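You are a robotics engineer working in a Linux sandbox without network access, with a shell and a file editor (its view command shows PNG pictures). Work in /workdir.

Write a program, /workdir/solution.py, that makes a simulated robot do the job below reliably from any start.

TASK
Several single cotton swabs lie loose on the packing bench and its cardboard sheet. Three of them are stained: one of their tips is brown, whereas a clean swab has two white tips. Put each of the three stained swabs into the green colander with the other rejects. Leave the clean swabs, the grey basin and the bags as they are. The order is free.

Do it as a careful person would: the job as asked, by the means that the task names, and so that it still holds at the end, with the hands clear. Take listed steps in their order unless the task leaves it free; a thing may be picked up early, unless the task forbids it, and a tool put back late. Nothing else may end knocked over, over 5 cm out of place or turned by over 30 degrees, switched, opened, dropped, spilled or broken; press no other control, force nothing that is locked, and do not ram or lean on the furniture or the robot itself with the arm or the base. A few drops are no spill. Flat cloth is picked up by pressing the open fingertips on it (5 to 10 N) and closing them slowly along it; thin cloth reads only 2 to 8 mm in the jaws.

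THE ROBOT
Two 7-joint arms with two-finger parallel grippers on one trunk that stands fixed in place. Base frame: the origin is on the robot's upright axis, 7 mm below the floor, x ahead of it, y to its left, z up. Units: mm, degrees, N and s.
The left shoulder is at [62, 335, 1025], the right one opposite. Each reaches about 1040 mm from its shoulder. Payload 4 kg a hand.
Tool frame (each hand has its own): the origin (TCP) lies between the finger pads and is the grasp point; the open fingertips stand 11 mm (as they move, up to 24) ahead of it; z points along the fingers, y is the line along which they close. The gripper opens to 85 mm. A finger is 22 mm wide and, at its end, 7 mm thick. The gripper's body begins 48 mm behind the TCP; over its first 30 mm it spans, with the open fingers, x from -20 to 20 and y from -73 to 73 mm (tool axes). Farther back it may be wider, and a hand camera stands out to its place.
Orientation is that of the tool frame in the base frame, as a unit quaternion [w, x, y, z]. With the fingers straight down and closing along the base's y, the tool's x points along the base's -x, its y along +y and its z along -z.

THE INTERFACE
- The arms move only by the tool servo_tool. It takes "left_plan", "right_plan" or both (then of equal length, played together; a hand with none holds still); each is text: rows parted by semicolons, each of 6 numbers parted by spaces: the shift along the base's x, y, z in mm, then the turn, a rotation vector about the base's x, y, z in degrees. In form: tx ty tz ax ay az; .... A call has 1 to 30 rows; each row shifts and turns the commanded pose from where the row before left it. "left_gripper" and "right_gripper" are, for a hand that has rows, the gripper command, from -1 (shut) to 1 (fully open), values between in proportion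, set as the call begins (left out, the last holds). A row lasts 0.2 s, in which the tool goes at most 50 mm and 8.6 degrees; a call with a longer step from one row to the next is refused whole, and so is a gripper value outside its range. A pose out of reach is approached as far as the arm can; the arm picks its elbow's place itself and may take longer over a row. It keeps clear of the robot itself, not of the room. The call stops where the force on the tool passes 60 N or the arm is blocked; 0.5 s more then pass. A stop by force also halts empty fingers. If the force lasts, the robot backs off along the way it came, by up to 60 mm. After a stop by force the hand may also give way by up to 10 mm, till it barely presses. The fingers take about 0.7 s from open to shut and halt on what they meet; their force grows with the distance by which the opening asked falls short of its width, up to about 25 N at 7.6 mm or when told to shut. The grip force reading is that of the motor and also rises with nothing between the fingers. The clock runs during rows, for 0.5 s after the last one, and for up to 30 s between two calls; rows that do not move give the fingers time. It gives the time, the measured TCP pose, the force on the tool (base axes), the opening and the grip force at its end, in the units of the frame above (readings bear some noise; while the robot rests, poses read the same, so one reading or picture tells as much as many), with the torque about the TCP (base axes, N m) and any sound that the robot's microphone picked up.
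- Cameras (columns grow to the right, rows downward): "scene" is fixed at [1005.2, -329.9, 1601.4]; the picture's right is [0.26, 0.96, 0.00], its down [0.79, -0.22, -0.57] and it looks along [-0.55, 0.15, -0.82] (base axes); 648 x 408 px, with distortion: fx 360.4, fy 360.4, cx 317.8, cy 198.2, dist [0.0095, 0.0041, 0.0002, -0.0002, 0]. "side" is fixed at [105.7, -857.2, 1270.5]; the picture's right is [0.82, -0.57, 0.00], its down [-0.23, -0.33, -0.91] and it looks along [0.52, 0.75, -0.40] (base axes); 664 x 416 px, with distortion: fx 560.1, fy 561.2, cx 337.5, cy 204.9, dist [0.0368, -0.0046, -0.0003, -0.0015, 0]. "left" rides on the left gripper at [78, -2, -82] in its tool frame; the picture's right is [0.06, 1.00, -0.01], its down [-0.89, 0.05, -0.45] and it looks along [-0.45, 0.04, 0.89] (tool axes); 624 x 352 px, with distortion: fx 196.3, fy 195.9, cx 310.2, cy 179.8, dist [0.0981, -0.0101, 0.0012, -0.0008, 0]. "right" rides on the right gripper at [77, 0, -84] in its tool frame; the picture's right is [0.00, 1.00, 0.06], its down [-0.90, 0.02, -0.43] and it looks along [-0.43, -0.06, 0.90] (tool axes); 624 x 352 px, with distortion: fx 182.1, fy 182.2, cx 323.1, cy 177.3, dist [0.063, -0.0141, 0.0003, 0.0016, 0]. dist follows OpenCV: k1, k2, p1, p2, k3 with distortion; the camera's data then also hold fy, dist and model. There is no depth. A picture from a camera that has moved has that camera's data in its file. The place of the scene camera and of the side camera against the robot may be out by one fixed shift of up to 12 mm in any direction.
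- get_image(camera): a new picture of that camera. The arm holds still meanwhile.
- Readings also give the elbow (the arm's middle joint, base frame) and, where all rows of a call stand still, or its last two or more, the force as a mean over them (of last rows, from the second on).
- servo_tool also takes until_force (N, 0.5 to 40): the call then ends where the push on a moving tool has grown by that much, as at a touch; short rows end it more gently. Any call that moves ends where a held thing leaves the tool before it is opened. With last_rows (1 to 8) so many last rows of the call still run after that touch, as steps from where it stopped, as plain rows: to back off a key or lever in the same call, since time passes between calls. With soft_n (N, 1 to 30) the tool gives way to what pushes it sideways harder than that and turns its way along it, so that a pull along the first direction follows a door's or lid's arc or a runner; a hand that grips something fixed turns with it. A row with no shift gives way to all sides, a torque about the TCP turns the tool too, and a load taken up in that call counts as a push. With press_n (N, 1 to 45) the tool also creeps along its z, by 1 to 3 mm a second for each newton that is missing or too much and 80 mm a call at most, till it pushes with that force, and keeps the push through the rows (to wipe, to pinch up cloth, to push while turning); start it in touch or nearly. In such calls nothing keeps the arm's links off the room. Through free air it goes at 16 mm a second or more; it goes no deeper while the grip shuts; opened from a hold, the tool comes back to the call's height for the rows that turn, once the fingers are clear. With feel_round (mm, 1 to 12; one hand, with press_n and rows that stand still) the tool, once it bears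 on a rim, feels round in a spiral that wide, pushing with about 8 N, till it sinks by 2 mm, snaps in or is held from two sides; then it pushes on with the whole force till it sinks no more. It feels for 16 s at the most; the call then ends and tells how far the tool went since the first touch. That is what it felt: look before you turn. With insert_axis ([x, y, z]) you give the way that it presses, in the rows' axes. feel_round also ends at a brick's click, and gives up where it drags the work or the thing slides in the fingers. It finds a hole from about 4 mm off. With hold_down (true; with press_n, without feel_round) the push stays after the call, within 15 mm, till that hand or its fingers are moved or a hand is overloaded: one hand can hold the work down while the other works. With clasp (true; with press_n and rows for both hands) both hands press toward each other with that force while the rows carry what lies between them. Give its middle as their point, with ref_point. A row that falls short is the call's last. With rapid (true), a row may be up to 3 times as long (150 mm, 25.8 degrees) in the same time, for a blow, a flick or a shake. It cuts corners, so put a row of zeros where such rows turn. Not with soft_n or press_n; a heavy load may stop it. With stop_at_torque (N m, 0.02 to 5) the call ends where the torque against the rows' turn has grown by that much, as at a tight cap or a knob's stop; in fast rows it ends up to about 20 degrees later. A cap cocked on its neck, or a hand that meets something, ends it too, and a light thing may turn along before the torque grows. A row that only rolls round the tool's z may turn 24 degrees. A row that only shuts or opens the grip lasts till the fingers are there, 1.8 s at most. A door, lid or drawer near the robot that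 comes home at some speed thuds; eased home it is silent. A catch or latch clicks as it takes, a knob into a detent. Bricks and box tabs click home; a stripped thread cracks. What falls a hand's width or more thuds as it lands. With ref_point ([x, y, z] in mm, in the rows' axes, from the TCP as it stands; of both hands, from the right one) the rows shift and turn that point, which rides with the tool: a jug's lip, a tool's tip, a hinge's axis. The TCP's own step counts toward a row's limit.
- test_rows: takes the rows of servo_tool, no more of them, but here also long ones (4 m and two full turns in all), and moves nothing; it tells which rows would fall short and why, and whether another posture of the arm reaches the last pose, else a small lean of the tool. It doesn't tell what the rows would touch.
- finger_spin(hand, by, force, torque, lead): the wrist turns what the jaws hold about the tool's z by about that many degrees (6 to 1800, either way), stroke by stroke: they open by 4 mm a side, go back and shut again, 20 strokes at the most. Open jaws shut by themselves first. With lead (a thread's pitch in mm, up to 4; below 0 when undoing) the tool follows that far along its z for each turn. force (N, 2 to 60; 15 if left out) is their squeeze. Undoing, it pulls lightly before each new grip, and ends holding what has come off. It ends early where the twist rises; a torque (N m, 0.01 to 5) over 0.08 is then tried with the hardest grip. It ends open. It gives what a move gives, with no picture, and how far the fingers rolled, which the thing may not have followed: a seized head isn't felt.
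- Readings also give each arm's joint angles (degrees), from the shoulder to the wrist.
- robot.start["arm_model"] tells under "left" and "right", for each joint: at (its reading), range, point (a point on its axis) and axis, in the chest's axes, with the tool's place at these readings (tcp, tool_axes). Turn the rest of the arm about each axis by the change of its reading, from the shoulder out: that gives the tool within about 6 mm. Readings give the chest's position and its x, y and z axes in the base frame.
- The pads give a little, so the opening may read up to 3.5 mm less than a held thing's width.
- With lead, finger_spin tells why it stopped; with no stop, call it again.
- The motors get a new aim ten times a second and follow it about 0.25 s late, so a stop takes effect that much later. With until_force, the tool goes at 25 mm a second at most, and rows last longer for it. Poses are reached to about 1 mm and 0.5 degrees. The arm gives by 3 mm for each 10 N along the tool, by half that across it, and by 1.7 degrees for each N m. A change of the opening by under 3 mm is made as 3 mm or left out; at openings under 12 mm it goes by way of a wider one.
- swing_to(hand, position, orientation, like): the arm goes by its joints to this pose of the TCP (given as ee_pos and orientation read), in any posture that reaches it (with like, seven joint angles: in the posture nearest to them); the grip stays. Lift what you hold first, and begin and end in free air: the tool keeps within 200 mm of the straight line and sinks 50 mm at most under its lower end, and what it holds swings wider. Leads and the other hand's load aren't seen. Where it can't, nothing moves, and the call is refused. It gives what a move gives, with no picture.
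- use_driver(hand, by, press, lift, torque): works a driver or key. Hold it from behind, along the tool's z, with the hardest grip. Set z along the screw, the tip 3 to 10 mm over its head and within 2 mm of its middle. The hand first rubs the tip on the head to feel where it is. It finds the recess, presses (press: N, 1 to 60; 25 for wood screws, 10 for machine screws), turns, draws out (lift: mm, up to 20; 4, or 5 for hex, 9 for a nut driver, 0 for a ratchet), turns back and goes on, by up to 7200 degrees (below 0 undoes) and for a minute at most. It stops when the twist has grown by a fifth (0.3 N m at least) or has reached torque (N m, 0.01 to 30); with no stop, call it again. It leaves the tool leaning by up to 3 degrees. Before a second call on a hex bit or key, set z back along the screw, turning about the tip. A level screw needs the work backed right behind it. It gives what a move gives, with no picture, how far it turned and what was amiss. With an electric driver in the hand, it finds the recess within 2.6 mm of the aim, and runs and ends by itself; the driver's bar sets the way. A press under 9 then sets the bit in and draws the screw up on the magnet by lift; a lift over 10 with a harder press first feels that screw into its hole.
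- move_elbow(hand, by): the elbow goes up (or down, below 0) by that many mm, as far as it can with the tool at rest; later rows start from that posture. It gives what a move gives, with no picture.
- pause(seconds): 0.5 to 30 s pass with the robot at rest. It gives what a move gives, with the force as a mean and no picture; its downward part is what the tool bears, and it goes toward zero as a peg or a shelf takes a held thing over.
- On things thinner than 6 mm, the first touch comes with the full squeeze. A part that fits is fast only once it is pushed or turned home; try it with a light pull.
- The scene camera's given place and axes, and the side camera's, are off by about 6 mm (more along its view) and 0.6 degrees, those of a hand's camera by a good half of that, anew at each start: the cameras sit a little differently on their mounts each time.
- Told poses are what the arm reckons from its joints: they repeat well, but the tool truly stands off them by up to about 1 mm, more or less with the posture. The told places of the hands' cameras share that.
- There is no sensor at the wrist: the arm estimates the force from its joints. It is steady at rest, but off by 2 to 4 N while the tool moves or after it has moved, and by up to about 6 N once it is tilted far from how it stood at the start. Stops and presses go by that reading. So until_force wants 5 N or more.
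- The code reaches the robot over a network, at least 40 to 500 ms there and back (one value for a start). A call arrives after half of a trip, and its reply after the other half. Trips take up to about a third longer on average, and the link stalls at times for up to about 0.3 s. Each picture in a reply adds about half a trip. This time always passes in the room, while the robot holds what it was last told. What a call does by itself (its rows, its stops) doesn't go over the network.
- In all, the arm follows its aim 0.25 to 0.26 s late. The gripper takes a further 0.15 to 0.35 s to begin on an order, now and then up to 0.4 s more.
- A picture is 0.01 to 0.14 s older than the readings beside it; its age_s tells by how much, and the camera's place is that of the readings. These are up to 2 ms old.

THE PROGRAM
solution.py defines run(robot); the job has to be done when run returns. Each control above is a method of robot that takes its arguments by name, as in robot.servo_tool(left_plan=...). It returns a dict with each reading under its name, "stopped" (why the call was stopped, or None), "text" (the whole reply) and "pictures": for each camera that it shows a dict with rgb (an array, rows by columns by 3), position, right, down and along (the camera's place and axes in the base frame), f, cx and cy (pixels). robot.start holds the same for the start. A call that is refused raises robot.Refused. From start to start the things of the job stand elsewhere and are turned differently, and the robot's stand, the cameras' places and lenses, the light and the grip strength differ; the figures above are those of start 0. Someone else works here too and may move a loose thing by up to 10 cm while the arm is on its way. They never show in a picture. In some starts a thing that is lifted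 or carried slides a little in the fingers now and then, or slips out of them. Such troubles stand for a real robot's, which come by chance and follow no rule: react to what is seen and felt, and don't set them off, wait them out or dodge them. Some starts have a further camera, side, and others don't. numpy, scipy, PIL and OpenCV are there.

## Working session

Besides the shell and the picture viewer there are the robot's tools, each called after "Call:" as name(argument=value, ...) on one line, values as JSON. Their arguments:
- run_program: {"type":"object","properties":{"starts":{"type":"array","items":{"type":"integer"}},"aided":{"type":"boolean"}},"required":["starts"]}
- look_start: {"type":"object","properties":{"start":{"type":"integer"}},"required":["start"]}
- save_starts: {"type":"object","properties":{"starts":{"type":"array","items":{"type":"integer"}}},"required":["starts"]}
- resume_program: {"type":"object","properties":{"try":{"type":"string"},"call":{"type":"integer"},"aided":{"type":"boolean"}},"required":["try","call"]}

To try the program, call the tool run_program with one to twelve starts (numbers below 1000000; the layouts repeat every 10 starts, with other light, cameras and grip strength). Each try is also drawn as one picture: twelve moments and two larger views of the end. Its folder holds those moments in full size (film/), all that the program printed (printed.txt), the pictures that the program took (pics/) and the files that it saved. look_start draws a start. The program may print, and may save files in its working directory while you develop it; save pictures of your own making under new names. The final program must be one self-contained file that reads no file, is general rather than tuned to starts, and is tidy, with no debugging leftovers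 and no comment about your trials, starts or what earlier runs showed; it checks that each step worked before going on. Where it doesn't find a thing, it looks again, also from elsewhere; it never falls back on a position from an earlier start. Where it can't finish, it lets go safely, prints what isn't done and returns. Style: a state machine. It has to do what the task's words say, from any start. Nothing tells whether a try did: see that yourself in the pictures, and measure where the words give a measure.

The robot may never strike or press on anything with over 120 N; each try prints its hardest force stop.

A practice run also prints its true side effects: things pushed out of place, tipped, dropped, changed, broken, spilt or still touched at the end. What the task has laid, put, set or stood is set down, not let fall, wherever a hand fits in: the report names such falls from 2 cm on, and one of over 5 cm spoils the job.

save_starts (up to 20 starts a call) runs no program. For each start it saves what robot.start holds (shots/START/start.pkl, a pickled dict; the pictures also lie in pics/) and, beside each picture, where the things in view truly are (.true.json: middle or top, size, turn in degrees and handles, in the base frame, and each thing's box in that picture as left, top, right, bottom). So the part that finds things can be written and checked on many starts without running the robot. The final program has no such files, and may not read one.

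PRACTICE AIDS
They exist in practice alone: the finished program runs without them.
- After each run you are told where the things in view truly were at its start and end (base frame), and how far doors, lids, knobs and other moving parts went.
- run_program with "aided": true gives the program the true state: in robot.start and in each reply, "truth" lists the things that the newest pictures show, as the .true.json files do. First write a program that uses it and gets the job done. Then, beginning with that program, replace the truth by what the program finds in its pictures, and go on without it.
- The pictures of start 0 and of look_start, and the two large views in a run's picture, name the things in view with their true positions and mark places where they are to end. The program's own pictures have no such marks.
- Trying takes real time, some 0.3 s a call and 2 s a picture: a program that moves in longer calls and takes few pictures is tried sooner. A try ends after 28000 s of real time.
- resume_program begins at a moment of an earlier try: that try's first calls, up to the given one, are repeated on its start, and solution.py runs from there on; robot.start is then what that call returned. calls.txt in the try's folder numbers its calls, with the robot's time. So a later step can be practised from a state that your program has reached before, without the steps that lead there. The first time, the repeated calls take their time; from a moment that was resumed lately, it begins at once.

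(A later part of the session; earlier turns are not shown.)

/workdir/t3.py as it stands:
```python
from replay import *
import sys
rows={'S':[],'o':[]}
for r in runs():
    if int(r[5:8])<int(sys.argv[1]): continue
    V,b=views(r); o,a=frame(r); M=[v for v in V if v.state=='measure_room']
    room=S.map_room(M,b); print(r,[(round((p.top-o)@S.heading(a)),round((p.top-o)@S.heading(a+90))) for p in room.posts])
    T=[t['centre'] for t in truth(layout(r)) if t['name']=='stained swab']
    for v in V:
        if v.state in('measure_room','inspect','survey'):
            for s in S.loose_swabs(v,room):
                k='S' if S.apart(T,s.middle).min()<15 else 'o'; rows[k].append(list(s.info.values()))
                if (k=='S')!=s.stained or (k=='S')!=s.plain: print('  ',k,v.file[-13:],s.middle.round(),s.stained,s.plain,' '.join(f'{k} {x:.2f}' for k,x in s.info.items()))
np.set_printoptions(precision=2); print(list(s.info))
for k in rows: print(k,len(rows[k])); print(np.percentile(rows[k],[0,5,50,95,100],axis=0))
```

Call:
run_program(starts=[160,261,362,463,564,666,767,868,969,1070,1171,1272])

```text
start 160: the program ran to its end; ended at 156 s after 76 calls; force stops 0; side effects: none; picture: runs/008_start160/film.png
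truly, at the start (base frame, mm): stained swab middle [803.0, -355.0, 729.0], turned -155.0 degrees; colander middle [407.0, -33.0, 758.0], turned -47.0 degrees; stained swab middle [810.0, -280.0, 729.0], turned 23.0 degrees; stained swab middle [658.0, -341.0, 729.0], turned 59.0 degrees; lopsided swab middle [404.0, -12.0, 771.0], turned 79.0 degrees; lopsided swab middle [426.0, -12.0, 770.0], turned -11.0 degrees; lopsided swab middle [441.0, -32.0, 770.0], turned 64.0 degrees; lopsided swab middle [418.0, -26.0, 770.0], turned 97.0 degrees; lopsided swab middle [431.0, -20.0, 768.0], turned 112.0 degrees; one-tipped swab middle [445.0, -30.0, 770.0], turned 76.0 degrees; cotton swab middle [559.0, -31.0, 783.0], turned -154.0 degrees; cotton swab middle [535.0, -62.0, 786.0], turned -79.0 degrees; lopsided swab middle [395.0, -18.0, 767.0], turned 121.0 degrees; lopsided swab middle [440.0, -37.0, 764.0], turned 100.0 degrees; lopsided swab middle [413.0, -14.0, 763.0], turned 47.0 degrees; lopsided swab middle [416.0, -43.0, 768.0], turned 132.0 degrees
truly, at the end (base frame, mm): stained swab middle [406.0, -33.0, 774.0], turned -139.0 degrees; colander middle [407.0, -33.0, 758.0], turned -47.0 degrees; stained swab middle [415.0, -41.0, 775.0], turned 38.0 degrees; stained swab middle [409.0, -36.0, 773.0], turned 41.0 degrees; cotton swab middle [560.0, -140.0, 782.0], turned -24.0 degrees; cotton swab middle [561.0, -114.0, 784.0], turned 150.0 degrees; cotton swab middle [470.0, -154.0, 750.0], turned -29.0 degrees; cotton swab middle [467.0, -160.0, 749.0], turned -29.0 degrees; cotton swab middle [471.0, -150.0, 750.0], turned -29.0 degrees; cotton swab middle [555.0, -110.0, 780.0], turned -15.0 degrees; cotton swab middle [474.0, -144.0, 749.0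], turned -29.0 degrees; cotton swab middle [574.0, -127.0, 784.0], turned -34.0 degrees; cotton swab middle [468.0, -156.0, 746.0], turned -29.0 degrees; cotton swab middle [535.0, -62.0, 786.0], turned -79.0 degrees; cotton swab middle [465.0, -161.0, 745.0], turned -29.0 degrees; cotton swab middle [576.0, -114.0, 786.0], turned 139.0 degrees
truly, parts that move: packing scale tare button slides from 0 (shut) to 2 (open) mm: -0 at the start, -0 to -0 on the way, -0 at the end
rue [ 728.9 -381.3  900.1] [ 0.3 -0.   0. ] 0.0 [-1.1, 0.8, -0.9] [7, 41, 20, 83, -25, 34, 20]  
    155.5 right True [ 447.4 -170.8 1001.3] [-0.3  0.3 -0.1] 0.0 [-0.1, 0.4, -2.0] [33, 2, 12, 120, -4, 32, 7]  
STATE report
Done: the stained swabs are in the colander, and none is left on the bench.

start 261: the program ran to its end; ended at 160 s after 77 calls; force stops 0; side effects: none; picture: runs/008_start261/film.png
truly, at the start (base frame, mm): stained swab middle [805.0, -423.0, 715.0], turned -163.0 degrees; colander middle [370.0, 21.0, 744.0], turned -49.0 degrees; stained swab middle [756.0, -242.0, 715.0], turned 21.0 degrees; stained swab middle [562.0, -301.0, 715.0], turned 77.0 degrees; lopsided swab middle [379.0, 12.0, 754.0], turned 128.0 degrees; one-tipped swab middle [408.0, 23.0, 755.0], turned 74.0 degrees; lopsided swab middle [381.0, 28.0, 755.0], turned 95.0 degrees; lopsided swab middle [404.0, 21.0, 755.0], turned 62.0 degrees; lopsided swab middle [368.0, 42.0, 757.0], turned 78.0 degrees; lopsided swab middle [366.0, 5.0, 752.0], turned 72.0 degrees; lopsided swab middle [375.0, 15.0, 753.0], turned -36.0 degrees; lopsided swab middle [390.0, 42.0, 755.0], turned -13.0 degrees; lopsided swab middle [394.0, 34.0, 753.0], turned 109.0 degrees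; lopsided swab middle [359.0, 37.0, 753.0], turned 118.0 degrees; lopsided swab middle [403.0, 16.0, 750.0], turned 98.0 degrees; cotton swab middle [490.0, -12.0, 772.0], turned -81.0 degrees
truly, at the end (base frame, mm): stained swab middle [368.0, 25.0, 761.0], turned -136.0 degrees; colander middle [370.0, 21.0, 744.0], turned -49.0 degrees; stained swab middle [384.0, 9.0, 757.0], turned 52.0 degrees; stained swab middle [374.0, 21.0, 759.0], turned 54.0 degrees; cotton swab middle [511.0, -91.0, 768.0], turned -26.0 degrees; cotton swab middle [526.0, -79.0, 769.0], turned -36.0 degrees; cotton swab middle [514.0, -65.0, 769.0], turned 148.0 degrees; cotton swab middle [528.0, -66.0, 772.0], turned 137.0 degrees; cotton swab middle [508.0, -61.0, 766.0], turned -18.0 degrees; cotton swab middle [528.0, -57.0, 771.0], turned 133.0 degrees; cotton swab middle [523.0, -45.0, 774.0], turned -14.0 degrees; cotton swab middle [512.0, -75.0, 756.0], turned -36.0 degrees; cotton swab middle [518.0, -41.0, 773.0], turned -3.0 degrees; cotton swab middle [529.0, -66.0, 763.0], turned -30.0 degrees; cotton swab middle [507.0, -77.0, 753.0], turned -56.0 degrees; cotton swab middle [554.0, -84.0, 766.0], turned -5.0 degrees
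truly, parts that move: packing scale tare button slides from 0 (shut) to 2 (open) mm: -0 at the start, -0 to -0 on the way, -0 at the end
 True [ 729.3 -380.5  891.8] [-0.   0.5  0.3] 0.0 [1.9, -1.4, -0.1] [5, 41, 16, 84, -22, 32, 17]  
    159.4 right True [ 447.  -171.2 1002.1] [-0.7 -0.1  0.7] 0.0 [2.2, 0.1, -0.8] [29, 2, 8, 120, -4, 32, 8]  
STATE report
Done: the stained swabs are in the colander, and none is left on the bench.

start 362: the program ran to its end; ended at 159 s after 77 calls; force stops 0; side effects: none; picture: runs/008_start362/film.png
truly, at the start (base frame, mm): stained swab middle [814.0, -486.0, 717.0], turned -1.0 degrees; colander middle [356.0, 11.0, 746.0], turned -49.0 degrees; stained swab middle [751.0, -248.0, 717.0], turned 21.0 degrees; stained swab middle [572.0, -314.0, 717.0], turned 64.0 degrees; one-tipped swab middle [394.0, 13.0, 758.0], turned 74.0 degrees; cotton swab middle [483.0, -22.0, 774.0], turned -80.0 degrees; lopsided swab middle [365.0, 1.0, 756.0], turned 131.0 degrees; lopsided swab middle [391.0, 11.0, 758.0], turned 62.0 degrees; lopsided swab middle [367.0, 18.0, 758.0], turned 96.0 degrees; lopsided swab middle [352.0, -6.0, 754.0], turned 73.0 degrees; lopsided swab middle [354.0, 32.0, 759.0], turned 77.0 degrees; lopsided swab middle [361.0, 5.0, 755.0], turned -35.0 degrees; lopsided swab middle [376.0, 31.0, 758.0], turned -13.0 degrees; lopsided swab middle [389.0, 6.0, 752.0], turned 98.0 degrees; lopsided swab middle [380.0, 23.0, 756.0], turned 110.0 degrees; one-tipped swab middle [350.0, -29.0, 755.0], turned -4.0 degrees
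truly, at the end (base frame, mm): stained swab middle [356.0, 13.0, 762.0], turned 51.0 degrees; colander middle [356.0, 11.0, 746.0], turned -49.0 degrees; stained swab middle [362.0, 6.0, 762.0], turned 51.0 degrees; stained swab middle [359.0, 9.0, 761.0], turned 51.0 degrees; cotton swab middle [505.0, -101.0, 770.0], turned -25.0 degrees; cotton swab middle [520.0, -88.0, 772.0], turned -36.0 degrees; cotton swab middle [508.0, -74.0, 772.0], turned 149.0 degrees; cotton swab middle [522.0, -76.0, 774.0], turned 138.0 degrees; cotton swab middle [502.0, -71.0, 768.0], turned -17.0 degrees; cotton swab middle [522.0, -67.0, 773.0], turned 134.0 degrees; cotton swab middle [517.0, -54.0, 776.0], turned -14.0 degrees; cotton swab middle [511.0, -50.0, 775.0], turned -1.0 degrees; cotton swab middle [506.0, -85.0, 758.0], turned -36.0 degrees; cotton swab middle [522.0, -76.0, 766.0], turned -30.0 degrees; cotton swab middle [548.0, -93.0, 768.0], turned -4.0 degrees; cotton swab middle [501.0, -87.0, 755.0], turned -56.0 degrees
 right True [ 725.3 -381.4  889.1] [0.  0.6 0.3] 0.0 [1.2, 0.4, 0.2] [5, 41, 16, 85, -22, 31, 18]  
    159.3 right True [ 447.6 -170.7 1001.5] [-0.1  0.4  0.1] 0.0 [1.4, 0.5, 1.3] [29, 2, 8, 120, -3, 32, 6]  
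STATE report
Done: the stained swabs are in the colander, and none is left on the bench.

start 463: the program ran to its end; ended at 163 s after 77 calls; force stops 0; side effects: none; picture: runs/008_start463/film.png
truly, at the start (base frame, mm): stained swab middle [912.0, -358.0, 723.0], turned -10.0 degrees; colander middle [414.0, 19.0, 752.0], turned -50.0 degrees; stained swab middle [804.0, -249.0, 723.0], turned 20.0 degrees; stained swab middle [623.0, -308.0, 723.0], turned 50.0 degrees; lopsided swab middle [413.0, 40.0, 765.0], turned 76.0 degrees; lopsided swab middle [423.0, 9.0, 762.0], turned 129.0 degrees; lopsided swab middle [378.0, 8.0, 758.0], turned 109.0 degrees; lopsided swab middle [426.0, 25.0, 764.0], turned 94.0 degrees; lopsided swab middle [383.0, 15.0, 759.0], turned -65.0 degrees; lopsided swab middle [410.0, 2.0, 760.0], turned 72.0 degrees; lopsided swab middle [403.0, 35.0, 762.0], turned 118.0 degrees; one-tipped swab middle [393.0, 38.0, 759.0], turned 51.0 degrees; lopsided swab middle [419.0, 12.0, 761.0], turned -36.0 degrees; lopsided swab middle [382.0, 5.0, 755.0], turned -64.0 degrees; one-tipped swab middle [407.0, -21.0, 761.0], turned -5.0 degrees; one-tipped swab middle [413.0, 42.0, 755.0], turned 18.0 degrees
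truly, at the end (base frame, mm): stained swab middle [408.0, 19.0, 768.0], turned 31.0 degrees; colander middle [414.0, 19.0, 752.0], turned -50.0 degrees; stained swab middle [420.0, 14.0, 769.0], turned 48.0 degrees; stained swab middle [416.0, 16.0, 767.0], turned 48.0 degrees; cotton swab middle [562.0, -96.0, 776.0], turned -27.0 degrees; cotton swab middle [468.0, -111.0, 743.0], turned -32.0 degrees; cotton swab middle [471.0, -106.0, 744.0], turned -32.0 degrees; cotton swab middle [473.0, -101.0, 744.0], turned -32.0 degrees; cotton swab middle [465.0, -112.0, 739.0], turned -32.0 degrees; cotton swab middle [469.0, -108.0, 740.0], turned -32.0 degrees; cotton swab middle [462.0, -118.0, 737.0], turned -32.0 degrees; cotton swab middle [476.0, -96.0, 743.0], turned -32.0 degrees; cotton swab middle [472.0, -103.0, 740.0], turned -32.0 degrees; cotton swab middle [458.0, -124.0, 734.0], turned -32.0 degrees; cotton swab middle [474.0, -99.0, 740.0], turned -32.0 degrees; cotton swab middle [564.0, -70.0, 778.0], turned 147.0 degrees
truly, parts that move: packing scale tare button slides from 0 (shut) to 2 (open) mm: -0 at the start, -0 to -0 on the way, -0 at the end
True [ 726.6 -381.6  891.1] [-1.3  0.1 -0. ] 0.0 [-1.2, 1.1, -0.7] [6, 41, 19, 84, -25, 32, 20]  
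    163.4 right True [ 445.7 -170.8 1001.6] [-2.   0.3  0.2] 0.0 [0.8, 0.9, -0.4] [35, 2, 14, 120, -4, 32, 7]  
STATE report
Done: the stained swabs are in the colander, and none is left on the bench.

start 564: the program ran to its end; ended at 169 s after 78 calls; force stops 0; side effects: none; picture: runs/008_start564/film.png
truly, at the start (base frame, mm): stained swab middle [793.0, -511.0, 729.0], turned 144.0 degrees; colander middle [400.0, 34.0, 757.0], turned -49.0 degrees; stained swab middle [792.0, -230.0, 729.0], turned 21.0 degrees; stained swab middle [633.0, -314.0, 729.0], turned 82.0 degrees; lopsided swab middle [398.0, 55.0, 771.0], turned 77.0 degrees; lopsided swab middle [408.0, 24.0, 767.0], turned 130.0 degrees; lopsided swab middle [411.0, 40.0, 769.0], turned 95.0 degrees; lopsided swab middle [395.0, 17.0, 765.0], turned 72.0 degrees; lopsided swab middle [363.0, 23.0, 763.0], turned 109.0 degrees; lopsided swab middle [368.0, 29.0, 765.0], turned -64.0 degrees; lopsided swab middle [388.0, 50.0, 767.0], turned 118.0 degrees; lopsided swab middle [405.0, 27.0, 767.0], turned -35.0 degrees; one-tipped swab middle [438.0, 35.0, 769.0], turned 73.0 degrees; one-tipped swab middle [378.0, 53.0, 764.0], turned 52.0 degrees; lopsided swab middle [434.0, 33.0, 769.0], turned 61.0 degrees; lopsided swab middle [420.0, 54.0, 769.0], turned -14.0 degrees
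truly, at the end (base frame, mm): stained swab middle [397.0, 36.0, 774.0], turned -143.0 degrees; colander middle [400.0, 34.0, 757.0], turned -49.0 degrees; stained swab middle [405.0, 28.0, 774.0], turned 51.0 degrees; stained swab middle [403.0, 33.0, 772.0], turned 50.0 degrees; cotton swab middle [548.0, -80.0, 781.0], turned -26.0 degrees; cotton swab middle [454.0, -95.0, 748.0], turned -31.0 degrees; cotton swab middle [457.0, -90.0, 749.0], turned -31.0 degrees; cotton swab middle [459.0, -86.0, 749.0], turned -31.0 degrees; cotton swab middle [452.0, -97.0, 744.0], turned -31.0 degrees; cotton swab middle [563.0, -67.0, 783.0], turned -36.0 degrees; cotton swab middle [448.0, -102.0, 742.0], turned -31.0 degrees; cotton swab middle [456.0, -92.0, 745.0], turned -31.0 degrees; cotton swab middle [551.0, -53.0, 783.0], turned 148.0 degrees; cotton swab middle [445.0, -109.0, 739.0], turned -31.0 degrees; cotton swab middle [462.0, -80.0, 748.0], turned -31.0 degrees; cotton swab middle [458.0, -88.0, 745.0], turned -31.0 degrees
truly, parts that move: packing scale tare button slides from 0 (shut) to 2 (open) mm: -0 at the start, -0 to -0 on the way, -0 at the end
True [ 726.6 -382.1  902.7] [ 0.1 -0.3  0.2] 0.0 [-2.1, 1.7, -1.7] [3, 40, 13, 83, -16, 32, 13]  
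    169.4 right True [ 447.2 -171.5 1001.4] [-0.5 -0.4  0. ] 0.0 [-0.1, 0.3, -0.5] [23, 2, 3, 120, -4, 32, 7]  
STATE report
Done: the stained swabs are in the colander, and none is left on the bench.

start 666: the program ran to its end; ended at 163 s after 77 calls; force stops 0; side effects: none; picture: runs/008_start666/film.png
truly, at the start (base frame, mm): stained swab middle [736.0, -406.0, 731.0], turned 83.0 degrees; colander middle [372.0, 43.0, 759.0], turned -52.0 degrees; stained swab middle [754.0, -236.0, 731.0], turned 18.0 degrees; stained swab middle [580.0, -290.0, 731.0], turned 52.0 degrees; cotton swab middle [524.0, 33.0, 784.0], turned -159.0 degrees; cotton swab middle [582.0, 26.0, 786.0], turned -166.0 degrees; cotton swab middle [551.0, 33.0, 780.0], turned 31.0 degrees; cotton swab middle [547.0, 48.0, 776.0], turned -166.0 degrees; cotton swab middle [566.0, 20.0, 782.0], turned 47.0 degrees; cotton swab middle [498.0, 4.0, 788.0], turned -83.0 degrees; cotton swab middle [542.0, 41.0, 776.0], turned -171.0 degrees; cotton swab middle [538.0, 38.0, 775.0], turned -173.0 degrees; cotton swab middle [540.0, 28.0, 777.0], turned -159.0 degrees; cotton swab middle [528.0, 13.0, 781.0], turned -42.0 degrees; cotton swab middle [543.0, 6.0, 782.0], turned -18.0 degrees; cotton swab middle [590.0, 18.0, 784.0], turned -176.0 degrees
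truly, at the end (base frame, mm): stained swab middle [367.0, 44.0, 776.0], turned -152.0 degrees; colander middle [372.0, 43.0, 759.0], turned -52.0 degrees; stained swab middle [377.0, 37.0, 776.0], turned 52.0 degrees; stained swab middle [376.0, 43.0, 775.0], turned 52.0 degrees; cotton swab middle [516.0, -76.0, 783.0], turned -28.0 degrees; cotton swab middle [531.0, -65.0, 785.0], turned -39.0 degrees; cotton swab middle [520.0, -50.0, 785.0], turned 146.0 degrees; cotton swab middle [534.0, -52.0, 787.0], turned 135.0 degrees; cotton swab middle [514.0, -46.0, 782.0], turned -20.0 degrees; cotton swab middle [517.0, -61.0, 771.0], turned -39.0 degrees; cotton swab middle [534.0, -43.0, 787.0], turned 131.0 degrees; cotton swab middle [422.0, -88.0, 751.0], turned -34.0 degrees; cotton swab middle [512.0, -62.0, 768.0], turned -59.0 degrees; cotton swab middle [425.0, -83.0, 751.0], turned -34.0 degrees; cotton swab middle [559.0, -70.0, 782.0], turned -7.0 degrees; cotton swab middle [534.0, -52.0, 779.0], turned -33.0 degrees
rue [ 726.5 -382.5  897.5] [-0.1 -0.5  0.2] 0.0 [-0.3, -1.7, -1.5] [-3, 40, 3, 84, -5, 31, 5]  
    163.1 right True [ 447.  -171.7 1001.3] [-0.7 -0.6 -0.1] 0.0 [-1.2, -2.2, 0.4] [10, 2, -11, 119, -3, 32, 6]  
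STATE report
Done: the stained swabs are in the colander, and none is left on the bench.

start 767: the program ran to its end; ended at 166 s after 76 calls; force stops 0; side effects: none; picture: runs/008_start767/film.png
truly, at the start (base frame, mm): stained swab middle [797.0, -279.0, 716.0], turned 31.0 degrees; colander middle [358.0, 97.0, 744.0], turned -40.0 degrees; stained swab middle [790.0, -96.0, 716.0], turned 30.0 degrees; stained swab middle [628.0, -196.0, 716.0], turned 78.0 degrees; cotton swab middle [489.0, 85.0, 773.0], turned -71.0 degrees; cotton swab middle [509.0, 119.0, 769.0], turned -147.0 degrees; one-tipped swab middle [528.0, 66.0, 771.0], turned -13.0 degrees; cotton swab middle [521.0, 61.0, 774.0], turned 7.0 degrees; cotton swab middle [517.0, 101.0, 766.0], turned -30.0 degrees; cotton swab middle [527.0, 58.0, 774.0], turned -4.0 degrees; cotton swab middle [530.0, 90.0, 768.0], turned -2.0 degrees; lopsided swab middle [392.0, 102.0, 756.0], turned 71.0 degrees; cotton swab middle [518.0, 103.0, 763.0], turned -23.0 degrees; cotton swab middle [533.0, 96.0, 767.0], turned -6.0 degrees; one-tipped swab middle [396.0, 105.0, 757.0], turned 83.0 degrees; cotton swab middle [526.0, 117.0, 762.0], turned -147.0 degrees
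truly, at the end (base frame, mm): stained swab middle [357.0, 98.0, 761.0], turned 58.0 degrees; colander middle [358.0, 97.0, 744.0], turned -40.0 degrees; stained swab middle [364.0, 93.0, 761.0], turned 57.0 degrees; stained swab middle [360.0, 95.0, 760.0], turned 57.0 degrees; cotton swab middle [523.0, 10.0, 768.0], turned -16.0 degrees; cotton swab middle [434.0, -21.0, 736.0], turned -22.0 degrees; cotton swab middle [427.0, -35.0, 727.0], turned -22.0 degrees; cotton swab middle [429.0, -29.0, 729.0], turned -22.0 degrees; cotton swab middle [436.0, -15.0, 736.0], turned -22.0 degrees; cotton swab middle [432.0, -23.0, 732.0], turned -22.0 degrees; cotton swab middle [437.0, -10.0, 736.0], turned -22.0 degrees; cotton swab middle [435.0, -17.0, 732.0], turned -22.0 degrees; cotton swab middle [428.0, -31.0, 725.0], turned -22.0 degrees; cotton swab middle [431.0, -25.0, 727.0], turned -22.0 degrees; cotton swab middle [426.0, -34.0, 722.0], turned -22.0 degrees; cotton swab middle [436.0, -13.0, 732.0], turned -22.0 degrees
truly, parts that move: packing scale tare button slides from 0 (shut) to 2 (open) mm: -0 at the start, -0 to -0 on the way, -0 at the end
t True [ 729.8 -373.4  891.2] [-0.4  0.2  1.3] 0.0 [-0.1, 0.3, -1.1] [0, 41, 7, 84, -10, 30, 8]  
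    165.8 right True [ 447.1 -170.6 1002.3] [-0.6  0.5  0.9] 0.0 [0.3, -0.8, 0.0] [15, 2, -6, 119, -4, 33, 7]  
STATE report
Done: the stained swabs are in the colander, and none is left on the bench.

start 868: the program ran to its end; ended at 171 s after 76 calls; force stops 0; side effects: none; picture: runs/008_start868/film.png
truly, at the start (base frame, mm): stained swab middle [759.0, -354.0, 720.0], turned 84.0 degrees; colander middle [372.0, 58.0, 748.0], turned -42.0 degrees; stained swab middle [794.0, -149.0, 720.0], turned 28.0 degrees; stained swab middle [612.0, -222.0, 720.0], turned 66.0 degrees; lopsided swab middle [382.0, 50.0, 758.0], turned 136.0 degrees; one-tipped swab middle [410.0, 65.0, 761.0], turned 83.0 degrees; lopsided swab middle [406.0, 63.0, 761.0], turned 69.0 degrees; lopsided swab middle [382.0, 66.0, 759.0], turned 103.0 degrees; lopsided swab middle [367.0, 79.0, 760.0], turned 85.0 degrees; lopsided swab middle [369.0, 41.0, 756.0], turned 81.0 degrees; lopsided swab middle [389.0, 81.0, 760.0], turned -6.0 degrees; lopsided swab middle [377.0, 52.0, 757.0], turned -28.0 degrees; lopsided swab middle [395.0, 74.0, 758.0], turned 119.0 degrees; lopsided swab middle [358.0, 72.0, 757.0], turned 126.0 degrees; lopsided swab middle [405.0, 58.0, 755.0], turned 106.0 degrees; lopsided swab middle [341.0, 50.0, 755.0], turned -56.0 degrees
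truly, at the end (base frame, mm): stained swab middle [371.0, 59.0, 764.0], turned 52.0 degrees; colander middle [372.0, 58.0, 748.0], turned -42.0 degrees; stained swab middle [378.0, 53.0, 764.0], turned 52.0 degrees; stained swab middle [374.0, 55.0, 763.0], turned 52.0 degrees; cotton swab middle [530.0, -32.0, 772.0], turned -18.0 degrees; cotton swab middle [441.0, -60.0, 739.0], turned -24.0 degrees; cotton swab middle [443.0, -55.0, 740.0], turned -24.0 degrees; cotton swab middle [435.0, -68.0, 733.0], turned -24.0 degrees; cotton swab middle [438.0, -62.0, 735.0], turned -24.0 degrees; cotton swab middle [444.0, -50.0, 740.0], turned -24.0 degrees; cotton swab middle [433.0, -75.0, 730.0], turned -24.0 degrees; cotton swab middle [442.0, -57.0, 736.0], turned -24.0 degrees; cotton swab middle [438.0, -64.0, 731.0], turned -24.0 degrees; cotton swab middle [443.0, -52.0, 736.0], turned -24.0 degrees; cotton swab middle [435.0, -71.0, 729.0], turned -24.0 degrees; cotton swab middle [544.0, -18.0, 774.0], turned -29.0 degrees
truly, parts that move: packing scale tare button slides from 0 (shut) to 2 (open) mm: -0 at the start, -0 to -0 on the way, -0 at the end
ht True [ 728.1 -380.3  900. ] [-0.5  0.7  0.5] 0.0 [3.1, 0.9, -0.2] [3, 40, 13, 83, -17, 32, 14]  
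    170.5 right True [ 447.1 -171.1 1001.2] [-0.6 -0.  -0.2] 0.0 [1.7, 2.1, 1.5] [24, 2, 3, 120, -3, 32, 6]  
STATE report
Done: the stained swabs are in the colander, and none is left on the bench.

start 969: the program ran to its end; ended at 169 s after 77 calls; force stops 0; side effects: none; picture: runs/008_start969/film.png
truly, at the start (base frame, mm): stained swab middle [800.0, -187.0, 726.0], turned 169.0 degrees; colander middle [408.0, 83.0, 755.0], turned -41.0 degrees; stained swab middle [836.0, -117.0, 726.0], turned 29.0 degrees; stained swab middle [700.0, -197.0, 726.0], turned 84.0 degrees; cotton swab middle [539.0, 69.0, 783.0], turned -72.0 degrees; lopsided swab middle [442.0, 88.0, 767.0], turned 70.0 degrees; one-tipped swab middle [445.0, 90.0, 767.0], turned 82.0 degrees; lopsided swab middle [418.0, 91.0, 767.0], turned 104.0 degrees; lopsided swab middle [424.0, 106.0, 767.0], turned -5.0 degrees; lopsided swab middle [403.0, 104.0, 768.0], turned 85.0 degrees; lopsided swab middle [430.0, 99.0, 765.0], turned 118.0 degrees; lopsided swab middle [418.0, 75.0, 765.0], turned 139.0 degrees; lopsided swab middle [441.0, 83.0, 761.0], turned 106.0 degrees; lopsided swab middle [414.0, 78.0, 764.0], turned -27.0 degrees; lopsided swab middle [406.0, 66.0, 763.0], turned 81.0 degrees; cotton swab middle [559.0, 103.0, 780.0], turned -148.0 degrees
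truly, at the end (base frame, mm): stained swab middle [409.0, 89.0, 771.0], turned -125.0 degrees; colander middle [408.0, 83.0, 755.0], turned -41.0 degrees; stained swab middle [415.0, 78.0, 771.0], turned 51.0 degrees; stained swab middle [409.0, 79.0, 770.0], turned 51.0 degrees; cotton swab middle [482.0, -36.0, 746.0], turned -23.0 degrees; cotton swab middle [474.0, -51.0, 737.0], turned -22.0 degrees; cotton swab middle [477.0, -44.0, 740.0], turned -23.0 degrees; cotton swab middle [484.0, -30.0, 747.0], turned -23.0 degrees; cotton swab middle [480.0, -38.0, 742.0], turned -23.0 degrees; cotton swab middle [476.0, -46.0, 735.0], turned -22.0 degrees; cotton swab middle [485.0, -26.0, 747.0], turned -23.0 degrees; cotton swab middle [483.0, -32.0, 743.0], turned -23.0 degrees; cotton swab middle [479.0, -40.0, 738.0], turned -23.0 degrees; cotton swab middle [474.0, -50.0, 732.0], turned -22.0 degrees; cotton swab middle [484.0, -28.0, 743.0], turned -23.0 degrees; cotton swab middle [481.0, -34.0, 739.0], turned -22.0 degrees
ight True [ 722.6 -380.   903.7] [-0.1  0.7  0.4] 0.0 [0.6, 1.2, 2.1] [-4, 39, 1, 84, -2, 31, 2]  
    168.8 right True [ 446.8 -170.8 1001.5] [-0.9  0.3  0.1] 0.0 [0.9, 1.0, 1.4] [7, 2, -14, 120, -2, 32, 5]  
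STATE report
Done: the stained swabs are in the colander, and none is left on the bench.

start 1070: the program ran to its end; ended at 162 s after 76 calls; force stops 0; side effects: none; picture: runs/008_start1070/film.png
truly, at the start (base frame, mm): stained swab middle [803.0, -355.0, 729.0], turned -155.0 degrees; colander middle [407.0, -33.0, 758.0], turned -47.0 degrees; stained swab middle [810.0, -280.0, 729.0], turned 23.0 degrees; stained swab middle [658.0, -341.0, 729.0], turned 59.0 degrees; cotton swab middle [559.0, -31.0, 783.0], turned -154.0 degrees; cotton swab middle [535.0, -62.0, 786.0], turned -79.0 degrees; cotton swab middle [617.0, -32.0, 785.0], turned -161.0 degrees; cotton swab middle [586.0, -28.0, 778.0], turned 36.0 degrees; cotton swab middle [580.0, -14.0, 775.0], turned -161.0 degrees; cotton swab middle [565.0, -50.0, 779.0], turned -38.0 degrees; cotton swab middle [580.0, -56.0, 781.0], turned -13.0 degrees; cotton swab middle [577.0, -62.0, 782.0], turned -9.0 degrees; cotton swab middle [576.0, -21.0, 774.0], turned -166.0 degrees; cotton swab middle [575.0, -34.0, 775.0], turned -154.0 degrees; cotton swab middle [572.0, -24.0, 774.0], turned -168.0 degrees; cotton swab middle [602.0, -40.0, 780.0], turned 51.0 degrees
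truly, at the end (base frame, mm): stained swab middle [407.0, -31.0, 774.0], turned -135.0 degrees; colander middle [407.0, -33.0, 758.0], turned -47.0 degrees; stained swab middle [415.0, -41.0, 774.0], turned 40.0 degrees; stained swab middle [409.0, -36.0, 773.0], turned 44.0 degrees; cotton swab middle [560.0, -140.0, 782.0], turned -23.0 degrees; cotton swab middle [561.0, -113.0, 784.0], turned 151.0 degrees; cotton swab middle [470.0, -154.0, 750.0], turned -29.0 degrees; cotton swab middle [467.0, -160.0, 749.0], turned -29.0 degrees; cotton swab middle [471.0, -150.0, 750.0], turned -29.0 degrees; cotton swab middle [555.0, -110.0, 780.0], turned -15.0 degrees; cotton swab middle [474.0, -144.0, 749.0], turned -29.0 degrees; cotton swab middle [574.0, -127.0, 784.0], turned -35.0 degrees; cotton swab middle [468.0, -156.0, 746.0], turned -29.0 degrees; cotton swab middle [465.0, -161.0, 745.0], turned -29.0 degrees; cotton swab middle [535.0, -62.0, 786.0], turned -79.0 degrees; cotton swab middle [470.0, -152.0, 746.0], turned -29.0 degrees
True [ 729.6 -380.5  904.6] [ 0.1 -0.1 -1.1] 0.0 [0.5, 0.6, -2.1] [10, 41, 26, 83, -31, 36, 24]  
    162.2 right True [ 447.  -171.1 1001.4] [-0.7 -0.   0. ] 0.0 [0.2, 0.7, -1.8] [40, 2, 19, 120, -4, 32, 8]  
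STATE report
Done: the stained swabs are in the colander, and none is left on the bench.

start 1171: the program ran to its end; ended at 170 s after 77 calls; force stops 0; side effects: none; picture: runs/008_start1171/film.png
truly, at the start (base frame, mm): stained swab middle [804.0, -423.0, 715.0], turned -163.0 degrees; colander middle [370.0, 21.0, 744.0], turned -49.0 degrees; stained swab middle [756.0, -242.0, 715.0], turned 21.0 degrees; stained swab middle [562.0, -301.0, 715.0], turned 77.0 degrees; lopsided swab middle [368.0, 42.0, 757.0], turned 78.0 degrees; lopsided swab middle [381.0, 28.0, 755.0], turned 95.0 degrees; lopsided swab middle [379.0, 11.0, 754.0], turned 128.0 degrees; lopsided swab middle [404.0, 21.0, 755.0], turned 62.0 degrees; one-tipped swab middle [408.0, 23.0, 755.0], turned 74.0 degrees; lopsided swab middle [390.0, 42.0, 755.0], turned -14.0 degrees; lopsided swab middle [366.0, 5.0, 752.0], turned 72.0 degrees; lopsided swab middle [375.0, 14.0, 753.0], turned -36.0 degrees; lopsided swab middle [394.0, 34.0, 753.0], turned 109.0 degrees; lopsided swab middle [359.0, 37.0, 753.0], turned 118.0 degrees; lopsided swab middle [403.0, 16.0, 750.0], turned 97.0 degrees; lopsided swab middle [338.0, 17.0, 751.0], turned -64.0 degrees
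truly, at the end (base frame, mm): stained swab middle [366.0, 21.0, 760.0], turned -159.0 degrees; colander middle [370.0, 21.0, 744.0], turned -49.0 degrees; stained swab middle [376.0, 16.0, 760.0], turned 53.0 degrees; stained swab middle [374.0, 21.0, 759.0], turned 53.0 degrees; cotton swab middle [511.0, -91.0, 768.0], turned -26.0 degrees; cotton swab middle [526.0, -79.0, 769.0], turned -36.0 degrees; cotton swab middle [514.0, -65.0, 769.0], turned 147.0 degrees; cotton swab middle [528.0, -66.0, 772.0], turned 137.0 degrees; cotton swab middle [508.0, -62.0, 766.0], turned -18.0 degrees; cotton swab middle [528.0, -57.0, 771.0], turned 133.0 degrees; cotton swab middle [512.0, -75.0, 756.0], turned -36.0 degrees; cotton swab middle [523.0, -45.0, 774.0], turned -14.0 degrees; cotton swab middle [518.0, -41.0, 773.0], turned -3.0 degrees; cotton swab middle [529.0, -66.0, 763.0], turned -30.0 degrees; cotton swab middle [507.0, -77.0, 753.0], turned -56.0 degrees; cotton swab middle [554.0, -84.0, 766.0], turned -5.0 degrees
truly, parts that move: packing scale tare button slides from 0 (shut) to 2 (open) mm: -0 at the start, -0 to -0 on the way, -0 at the end
ht True [ 729.9 -373.8  887.3] [-0.8  0.6  0.9] 0.0 [0.3, 1.3, 3.3] [6, 41, 16, 84, -22, 31, 16]  
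    170.1 right True [ 446.3 -171.3 1001.3] [-1.4 -0.2 -0.1] 0.0 [-0.2, 1.7, 2.5] [28, 2, 7, 120, -4, 32, 7]  
STATE report
Done: the stained swabs are in the colander, and none is left on the bench.

start 1272: the program ran to its end; ended at 162 s after 77 calls; force stops 0; side effects: none; picture: runs/008_start1272/film.png
truly, at the start (base frame, mm): stained swab middle [814.0, -486.0, 717.0], turned -1.0 degrees; colander middle [356.0, 11.0, 746.0], turned -49.0 degrees; stained swab middle [751.0, -248.0, 717.0], turned 21.0 degrees; stained swab middle [572.0, -314.0, 717.0], turned 64.0 degrees; lopsided swab middle [354.0, 32.0, 759.0], turned 77.0 degrees; lopsided swab middle [367.0, 18.0, 758.0], turned 96.0 degrees; lopsided swab middle [391.0, 11.0, 758.0], turned 62.0 degrees; lopsided swab middle [376.0, 31.0, 758.0], turned -13.0 degrees; one-tipped swab middle [394.0, 13.0, 758.0], turned 74.0 degrees; lopsided swab middle [365.0, 1.0, 756.0], turned 131.0 degrees; lopsided swab middle [380.0, 23.0, 756.0], turned 110.0 degrees; lopsided swab middle [344.0, 27.0, 756.0], turned 119.0 degrees; lopsided swab middle [361.0, 5.0, 755.0], turned -35.0 degrees; lopsided swab middle [389.0, 6.0, 752.0], turned 98.0 degrees; lopsided swab middle [352.0, -6.0, 754.0], turned 73.0 degrees; one-tipped swab middle [355.0, 34.0, 749.0], turned 19.0 degrees
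truly, at the end (base frame, mm): stained swab middle [353.0, 11.0, 762.0], turned 17.0 degrees; colander middle [356.0, 11.0, 746.0], turned -49.0 degrees; stained swab middle [361.0, 4.0, 762.0], turned 56.0 degrees; stained swab middle [359.0, 10.0, 761.0], turned 56.0 degrees; cotton swab middle [505.0, -101.0, 770.0], turned -25.0 degrees; cotton swab middle [520.0, -88.0, 772.0], turned -36.0 degrees; cotton swab middle [508.0, -75.0, 772.0], turned 148.0 degrees; cotton swab middle [522.0, -76.0, 774.0], turned 138.0 degrees; cotton swab middle [502.0, -71.0, 768.0], turned -17.0 degrees; cotton swab middle [522.0, -67.0, 773.0], turned 134.0 degrees; cotton swab middle [517.0, -54.0, 776.0], turned -13.0 degrees; cotton swab middle [511.0, -51.0, 775.0], turned -2.0 degrees; cotton swab middle [506.0, -85.0, 758.0], turned -36.0 degrees; cotton swab middle [522.0, -76.0, 766.0], turned -30.0 degrees; cotton swab middle [548.0, -93.0, 768.0], turned -4.0 degrees; cotton swab middle [501.0, -87.0, 755.0], turned -56.0 degrees
truly, parts that move: packing scale tare button slides from 0 (shut) to 2 (open) mm: -0 at the start, -0 to -0 on the way, -0 at the end
ue [ 728.  -381.5  899.4] [ 0.  -0.2 -0.5] 0.0 [-0.5, -0.6, -0.3] [8, 41, 22, 83, -28, 34, 22]  
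    161.6 right True [ 447.  -170.9 1000.9] [-0.7  0.2 -0.5] 0.0 [0.3, -1.1, -0.3] [38, 2, 17, 120, -5, 32, 8]  
STATE report
Done: the stained swabs are in the colander, and none is left on the bench.
```

```bash
cd /workdir && for r in runs/008_*; do echo "== $r $(grep -h '^posts' $r/printed.txt | tail -1 | cut -c1-40) | $(grep -h '^wall' $r/printed.txt | awk '{printf "wall %.2f %s %s %.2f",$2,$3,$4,$5}') | $(grep -h '^basin' $r/printed.txt | tail -1) | $(grep -h '^edge' $r/printed.txt | tail -2 | awk '{printf "%d ",$2}') | cam $(grep -h '^camera' $r/printed.txt | cut -c15-20) | $(grep -h ROOM $r/printed.txt | awk '{printf "%.0f %s",$2,substr($3,12,5)}')"; grep -h between $r/printed.txt | sed -E "s/\{.*\}//; s/array//; s/(touch -?[0-9]+\.[0-9]).*/\1/; s/between//" | tr '\n' ' '; echo; grep -h "grasp" $r/printed.txt | sed -E 's/.*choice=//; s/\.[0-9]+//' | tr '\n' ' '; grep -h "  rim" $r/printed.txt | awk '{printf "%.2f ",$NF}'; echo; grep -h "False \[" $r/printed.txt | grep -v "force on the tool changed" | cut -c1-220; grep -h "thud\|click" $r/printed.txt | cut -c1-200; done; python3 t3.py 8 2>&1 | grep -v "^edge\|^basin\|^posts" | cut -c1-170
```

```text
== runs/008_start1070 posts 0.5670205 [59, 46] | wall 0.96 732.0 -5.0 0.33 | basin 0.9396776 | 955 535  | cam -2.  - | 729 729.3
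   (([0., 0., 0.]), True, ) touch -2.2    (([0., 0., 0.]), True, ) touch -2.1    (([0., 0., 0.]), True, ) touch -1.8 
(0, 22, 0)) 12 (0, 22, 0)) inf (0, 22, 0)) inf 0.61 0.59 0.60 0.58 0.60 0.58 
== runs/008_start1171 posts 0.47537732 [80, 45] | wall 0.97 735.0 1.0 0.24 | basin 0.9265029 | 956 600  | cam -0.2 - | 708 710.0
   (([0.2, 1. , 0. ]), False, ) touch 4.1    (([ 0.4, -0.9,  0. ]), True, ) touch 4.2    (([ 0.3, -1. ,  0. ]), True, ) touch 4.3 
(0, 22, 0)) 9 (0, 22, 0)) inf (0, 22, 0)) 18 0.63 0.60 0.63 0.60 0.63 0.60 
== runs/008_start1272 posts 0.5943476 [83, 45] | wall 0.96 735.0 1.0 0.31 | basin 0.9154739 | 972 572  | cam -4.  - | 720 723.4
   (([ 0.9, -0.4,  0. ]), True, ) touch -8.2    (([0., 0., 0.]), True, ) touch -8.3    (([-0., -0.,  0.]), True, ) touch -8.2 
(0, 22, 0)) 10 (0, 22, 0)) inf (0, 22, 0)) 19 0.59 0.57 0.59 0.57 0.60 0.58 
== runs/008_start160 posts 0.4438303 [61, 46] | wall 0.98 741.0 -2.0 0.32 | basin 0.9354323 | 1021 610  | cam -4.5 - | 722 723.6
   (([0.5, 0.8, 0. ]), True, ) touch 3.5    (([0., 0., 0.]), True, ) touch 3.7    (([0., 0., 0.]), True, ) touch 3.8 
(0, 22, 0)) 12 (0, 22, 0)) 17 (0, 22, 0)) inf 0.64 0.61 0.63 0.60 0.64 0.61 
== runs/008_start261 posts 0.5752845 [66, 45] | wall 0.99 723.0 -5.0 0.18 | basin 0.9415189 | 988 666  | cam -1.5 - | 714 715.1
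   (([0.5, 1.9, 0. ]), True, ) touch -2.0    (([0.9, 0.3, 0. ]), True, ) touch -2.4    (([1. , 0.3, 0. ]), True, ) touch -2.2 
(0, 22, 0)) 8 (0, 22, 0)) inf (0, 22, 0)) inf 0.60 0.58 0.60 0.59 0.60 0.58 
== runs/008_start362 posts 0.54885226 [80, 48] | wall 0.99 726.0 -5.0 0.35 | basin 0.91150886 | 982 597  | cam -0.8 - | 715 712.3
   (([-0.4, -0.9,  0. ]), True, ) touch 3.4    (([0., 0., 0.]), True, ) touch 3.5    (([0., 0., 0.]), True, ) touch 3.9 
(0, 22, 0)) 10 (0, 22, 0)) inf (0, 22, 0)) 18 0.64 0.60 0.64 0.61 0.64 0.60 
== runs/008_start463 posts 0.56244403 [71, 46] | wall 1.00 741.0 -2.0 0.22 | basin 0.9432014 | 1039 522  | cam 0.8 0. | 713 714.7
   (([0., 0., 0.]), True, ) touch 6.5    (([-0.9, -0.3,  0. ]), True, ) touch 7.0    (([-1. ,  0.2,  0. ]), True, ) touch 7.0 
(0, 22, 0)) 8 (0, 22, 0)) 20 (0, 27, 0)) inf 0.61 0.59 0.62 0.59 0.59 0.58 
== runs/008_start564 posts 0.44494238 [78, 45] | wall 0.99 729.0 -5.0 0.37 | basin 0.8881756 | 984 556  | cam -2.2 - | 715 726.1
   (([0.3, 2. , 0. ]), True, ) touch 0.3    (([1.5, 1.6, 0. ]), True, ) touch 0.2    (([ 2.4, -1.7,  0. ]), True, ) touch 0.1 
(0, 22, 0)) 18 (0, 22, 0)) inf (0, 32, 0)) 16 0.63 0.60 0.62 0.59 0.60 0.59 
== runs/008_start666 posts 0.48772174 [83, 45] | wall 1.00 744.0 -2.0 0.26 | basin 0.95259506 | 965 574  | cam -4.5 - | 725 720.8
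   (([0., 0., 0.]), True, ) touch 7.5    (([-1. , -0.3,  0. ]), True, ) touch 7.5    (([0.1, 1. , 0. ]), True, ) touch 7.7 
(0, 22, 0)) 11 (0, 22, 0)) inf (0, 22, 0)) inf 0.63 0.59 0.63 0.60 0.63 0.61 
== runs/008_start767 posts 0.57335395 [102, 50] | wall 0.99 741.0 4.0 0.31 | basin 0.95024294 | 1013 526  | cam 0.  0. | 713 713.5
   (([-0.2, -1. ,  0. ]), True, ) touch 0.1    (([-0.9, -0.5,  0. ]), True, ) touch 0.1    (([0., 0., 0.]), True, ) touch 0.3 
(0, 22, 0)) 15 (0, 22, 0)) inf (0, 22, 0)) 16 0.63 0.60 0.62 0.60 0.62 0.59 
== runs/008_start868 posts 0.5152785 [92, 46] | wall 0.99 720.0 -8.0 0.32 | basin 0.9369302 | 994 568  | cam -1.  - | 718 723.1
   (([0.4, 0.9, 0. ]), True, ) touch -5.5    (([0., 0., 0.]), True, ) touch -5.6    (([0., 0., 0.]), False, ) touch -5.4 
(0, 22, -7)) 5 (0, 22, 0)) inf (0, 17, 0)) 15 0.64 0.61 0.60 0.58 0.61 0.59 
== runs/008_start969 posts 0.56813145 [92, 44] | wall 0.99 729.0 -2.0 0.32 | basin 0.92250216 | 872 568  | cam -2.  - | 725 726.9
   (([0.1, 1. , 0. ]), True, ) touch -3.5    (([0.9, 0.5, 0. ]), True, ) touch -3.7    (([ 2.8, -1.5,  0. ]), True, ) touch -3.3 
(0, 22, 0)) 15 (0, 22, 0)) inf (0, 22, 0)) inf 0.64 0.61 0.63 0.59 0.62 0.59 
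runs/008_start1070 [(-31, 317), (313, 278)]
   o 016_right.png [634. 221. 732.] True False wood 0.04 shine 0.03 over 0.00 tan 0.31 c0 0.03 c1 0.14 dB 0.84 dR 0.31 yel 0.09 rg 0.10 out 0.13
runs/008_start1171 [(-37, 312), (309, 270)]
runs/008_start1272 [(-35, 317), (310, 275)]
runs/008_start160 [(-28, 323), (318, 281)]
runs/008_start261 [(-33, 308), (312, 265)]
runs/008_start362 [(-35, 320), (313, 278)]
runs/008_start463 [(-31, 321), (315, 280)]
runs/008_start564 [(-25, 314), (316, 271)]
runs/008_start666 [(-36, 327), (315, 284)]
runs/008_start767 [(-36, 325), (314, 283)]
runs/008_start868 [(-37, 322), (311, 281)]
runs/008_start969 [(-32, 321), (312, 281)]
['wood', 'shine', 'over', 'tan', 'c0', 'c1', 'dB', 'dR', 'yel', 'rg', 'out']
S 165
[[ 0.11  0.29 -0.    0.08  0.01  0.01  0.42  0.29  0.09  0.04  0.07]
 [ 0.16  0.36 -0.    0.11  0.01  0.02  0.53  0.36  0.13  0.06  0.11]
 [ 0.24  0.45  0.    0.18  0.02  0.02  0.66  0.43  0.21  0.1   0.19]
 [ 0.39  0.58  0.01  0.25  0.02  0.04  0.82  0.54  0.3   0.15  0.33]
 [ 0.53  0.66  0.01  0.3   0.03  0.04  0.91  0.59  0.33  0.18  0.39]]
o 317
[[ 0.04  0.03 -0.06  0.06  0.01  0.02 -0.28 -0.33 -0.1  -0.51  0.  ]
 [ 0.08  0.05  0.    0.1   0.01  0.02 -0.06 -0.2  -0.03 -0.03  0.08]
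 [ 0.23  0.5   0.    0.25  0.02  0.03  0.03 -0.11  0.    0.    0.62]
 [ 0.38  0.63  0.02  0.37  0.07  0.26  0.23  0.07  0.08  0.05  0.95]
 [ 0.48  0.72  0.13  0.49  0.09  0.42  0.84  0.47  0.4   0.55  1.02]]
```

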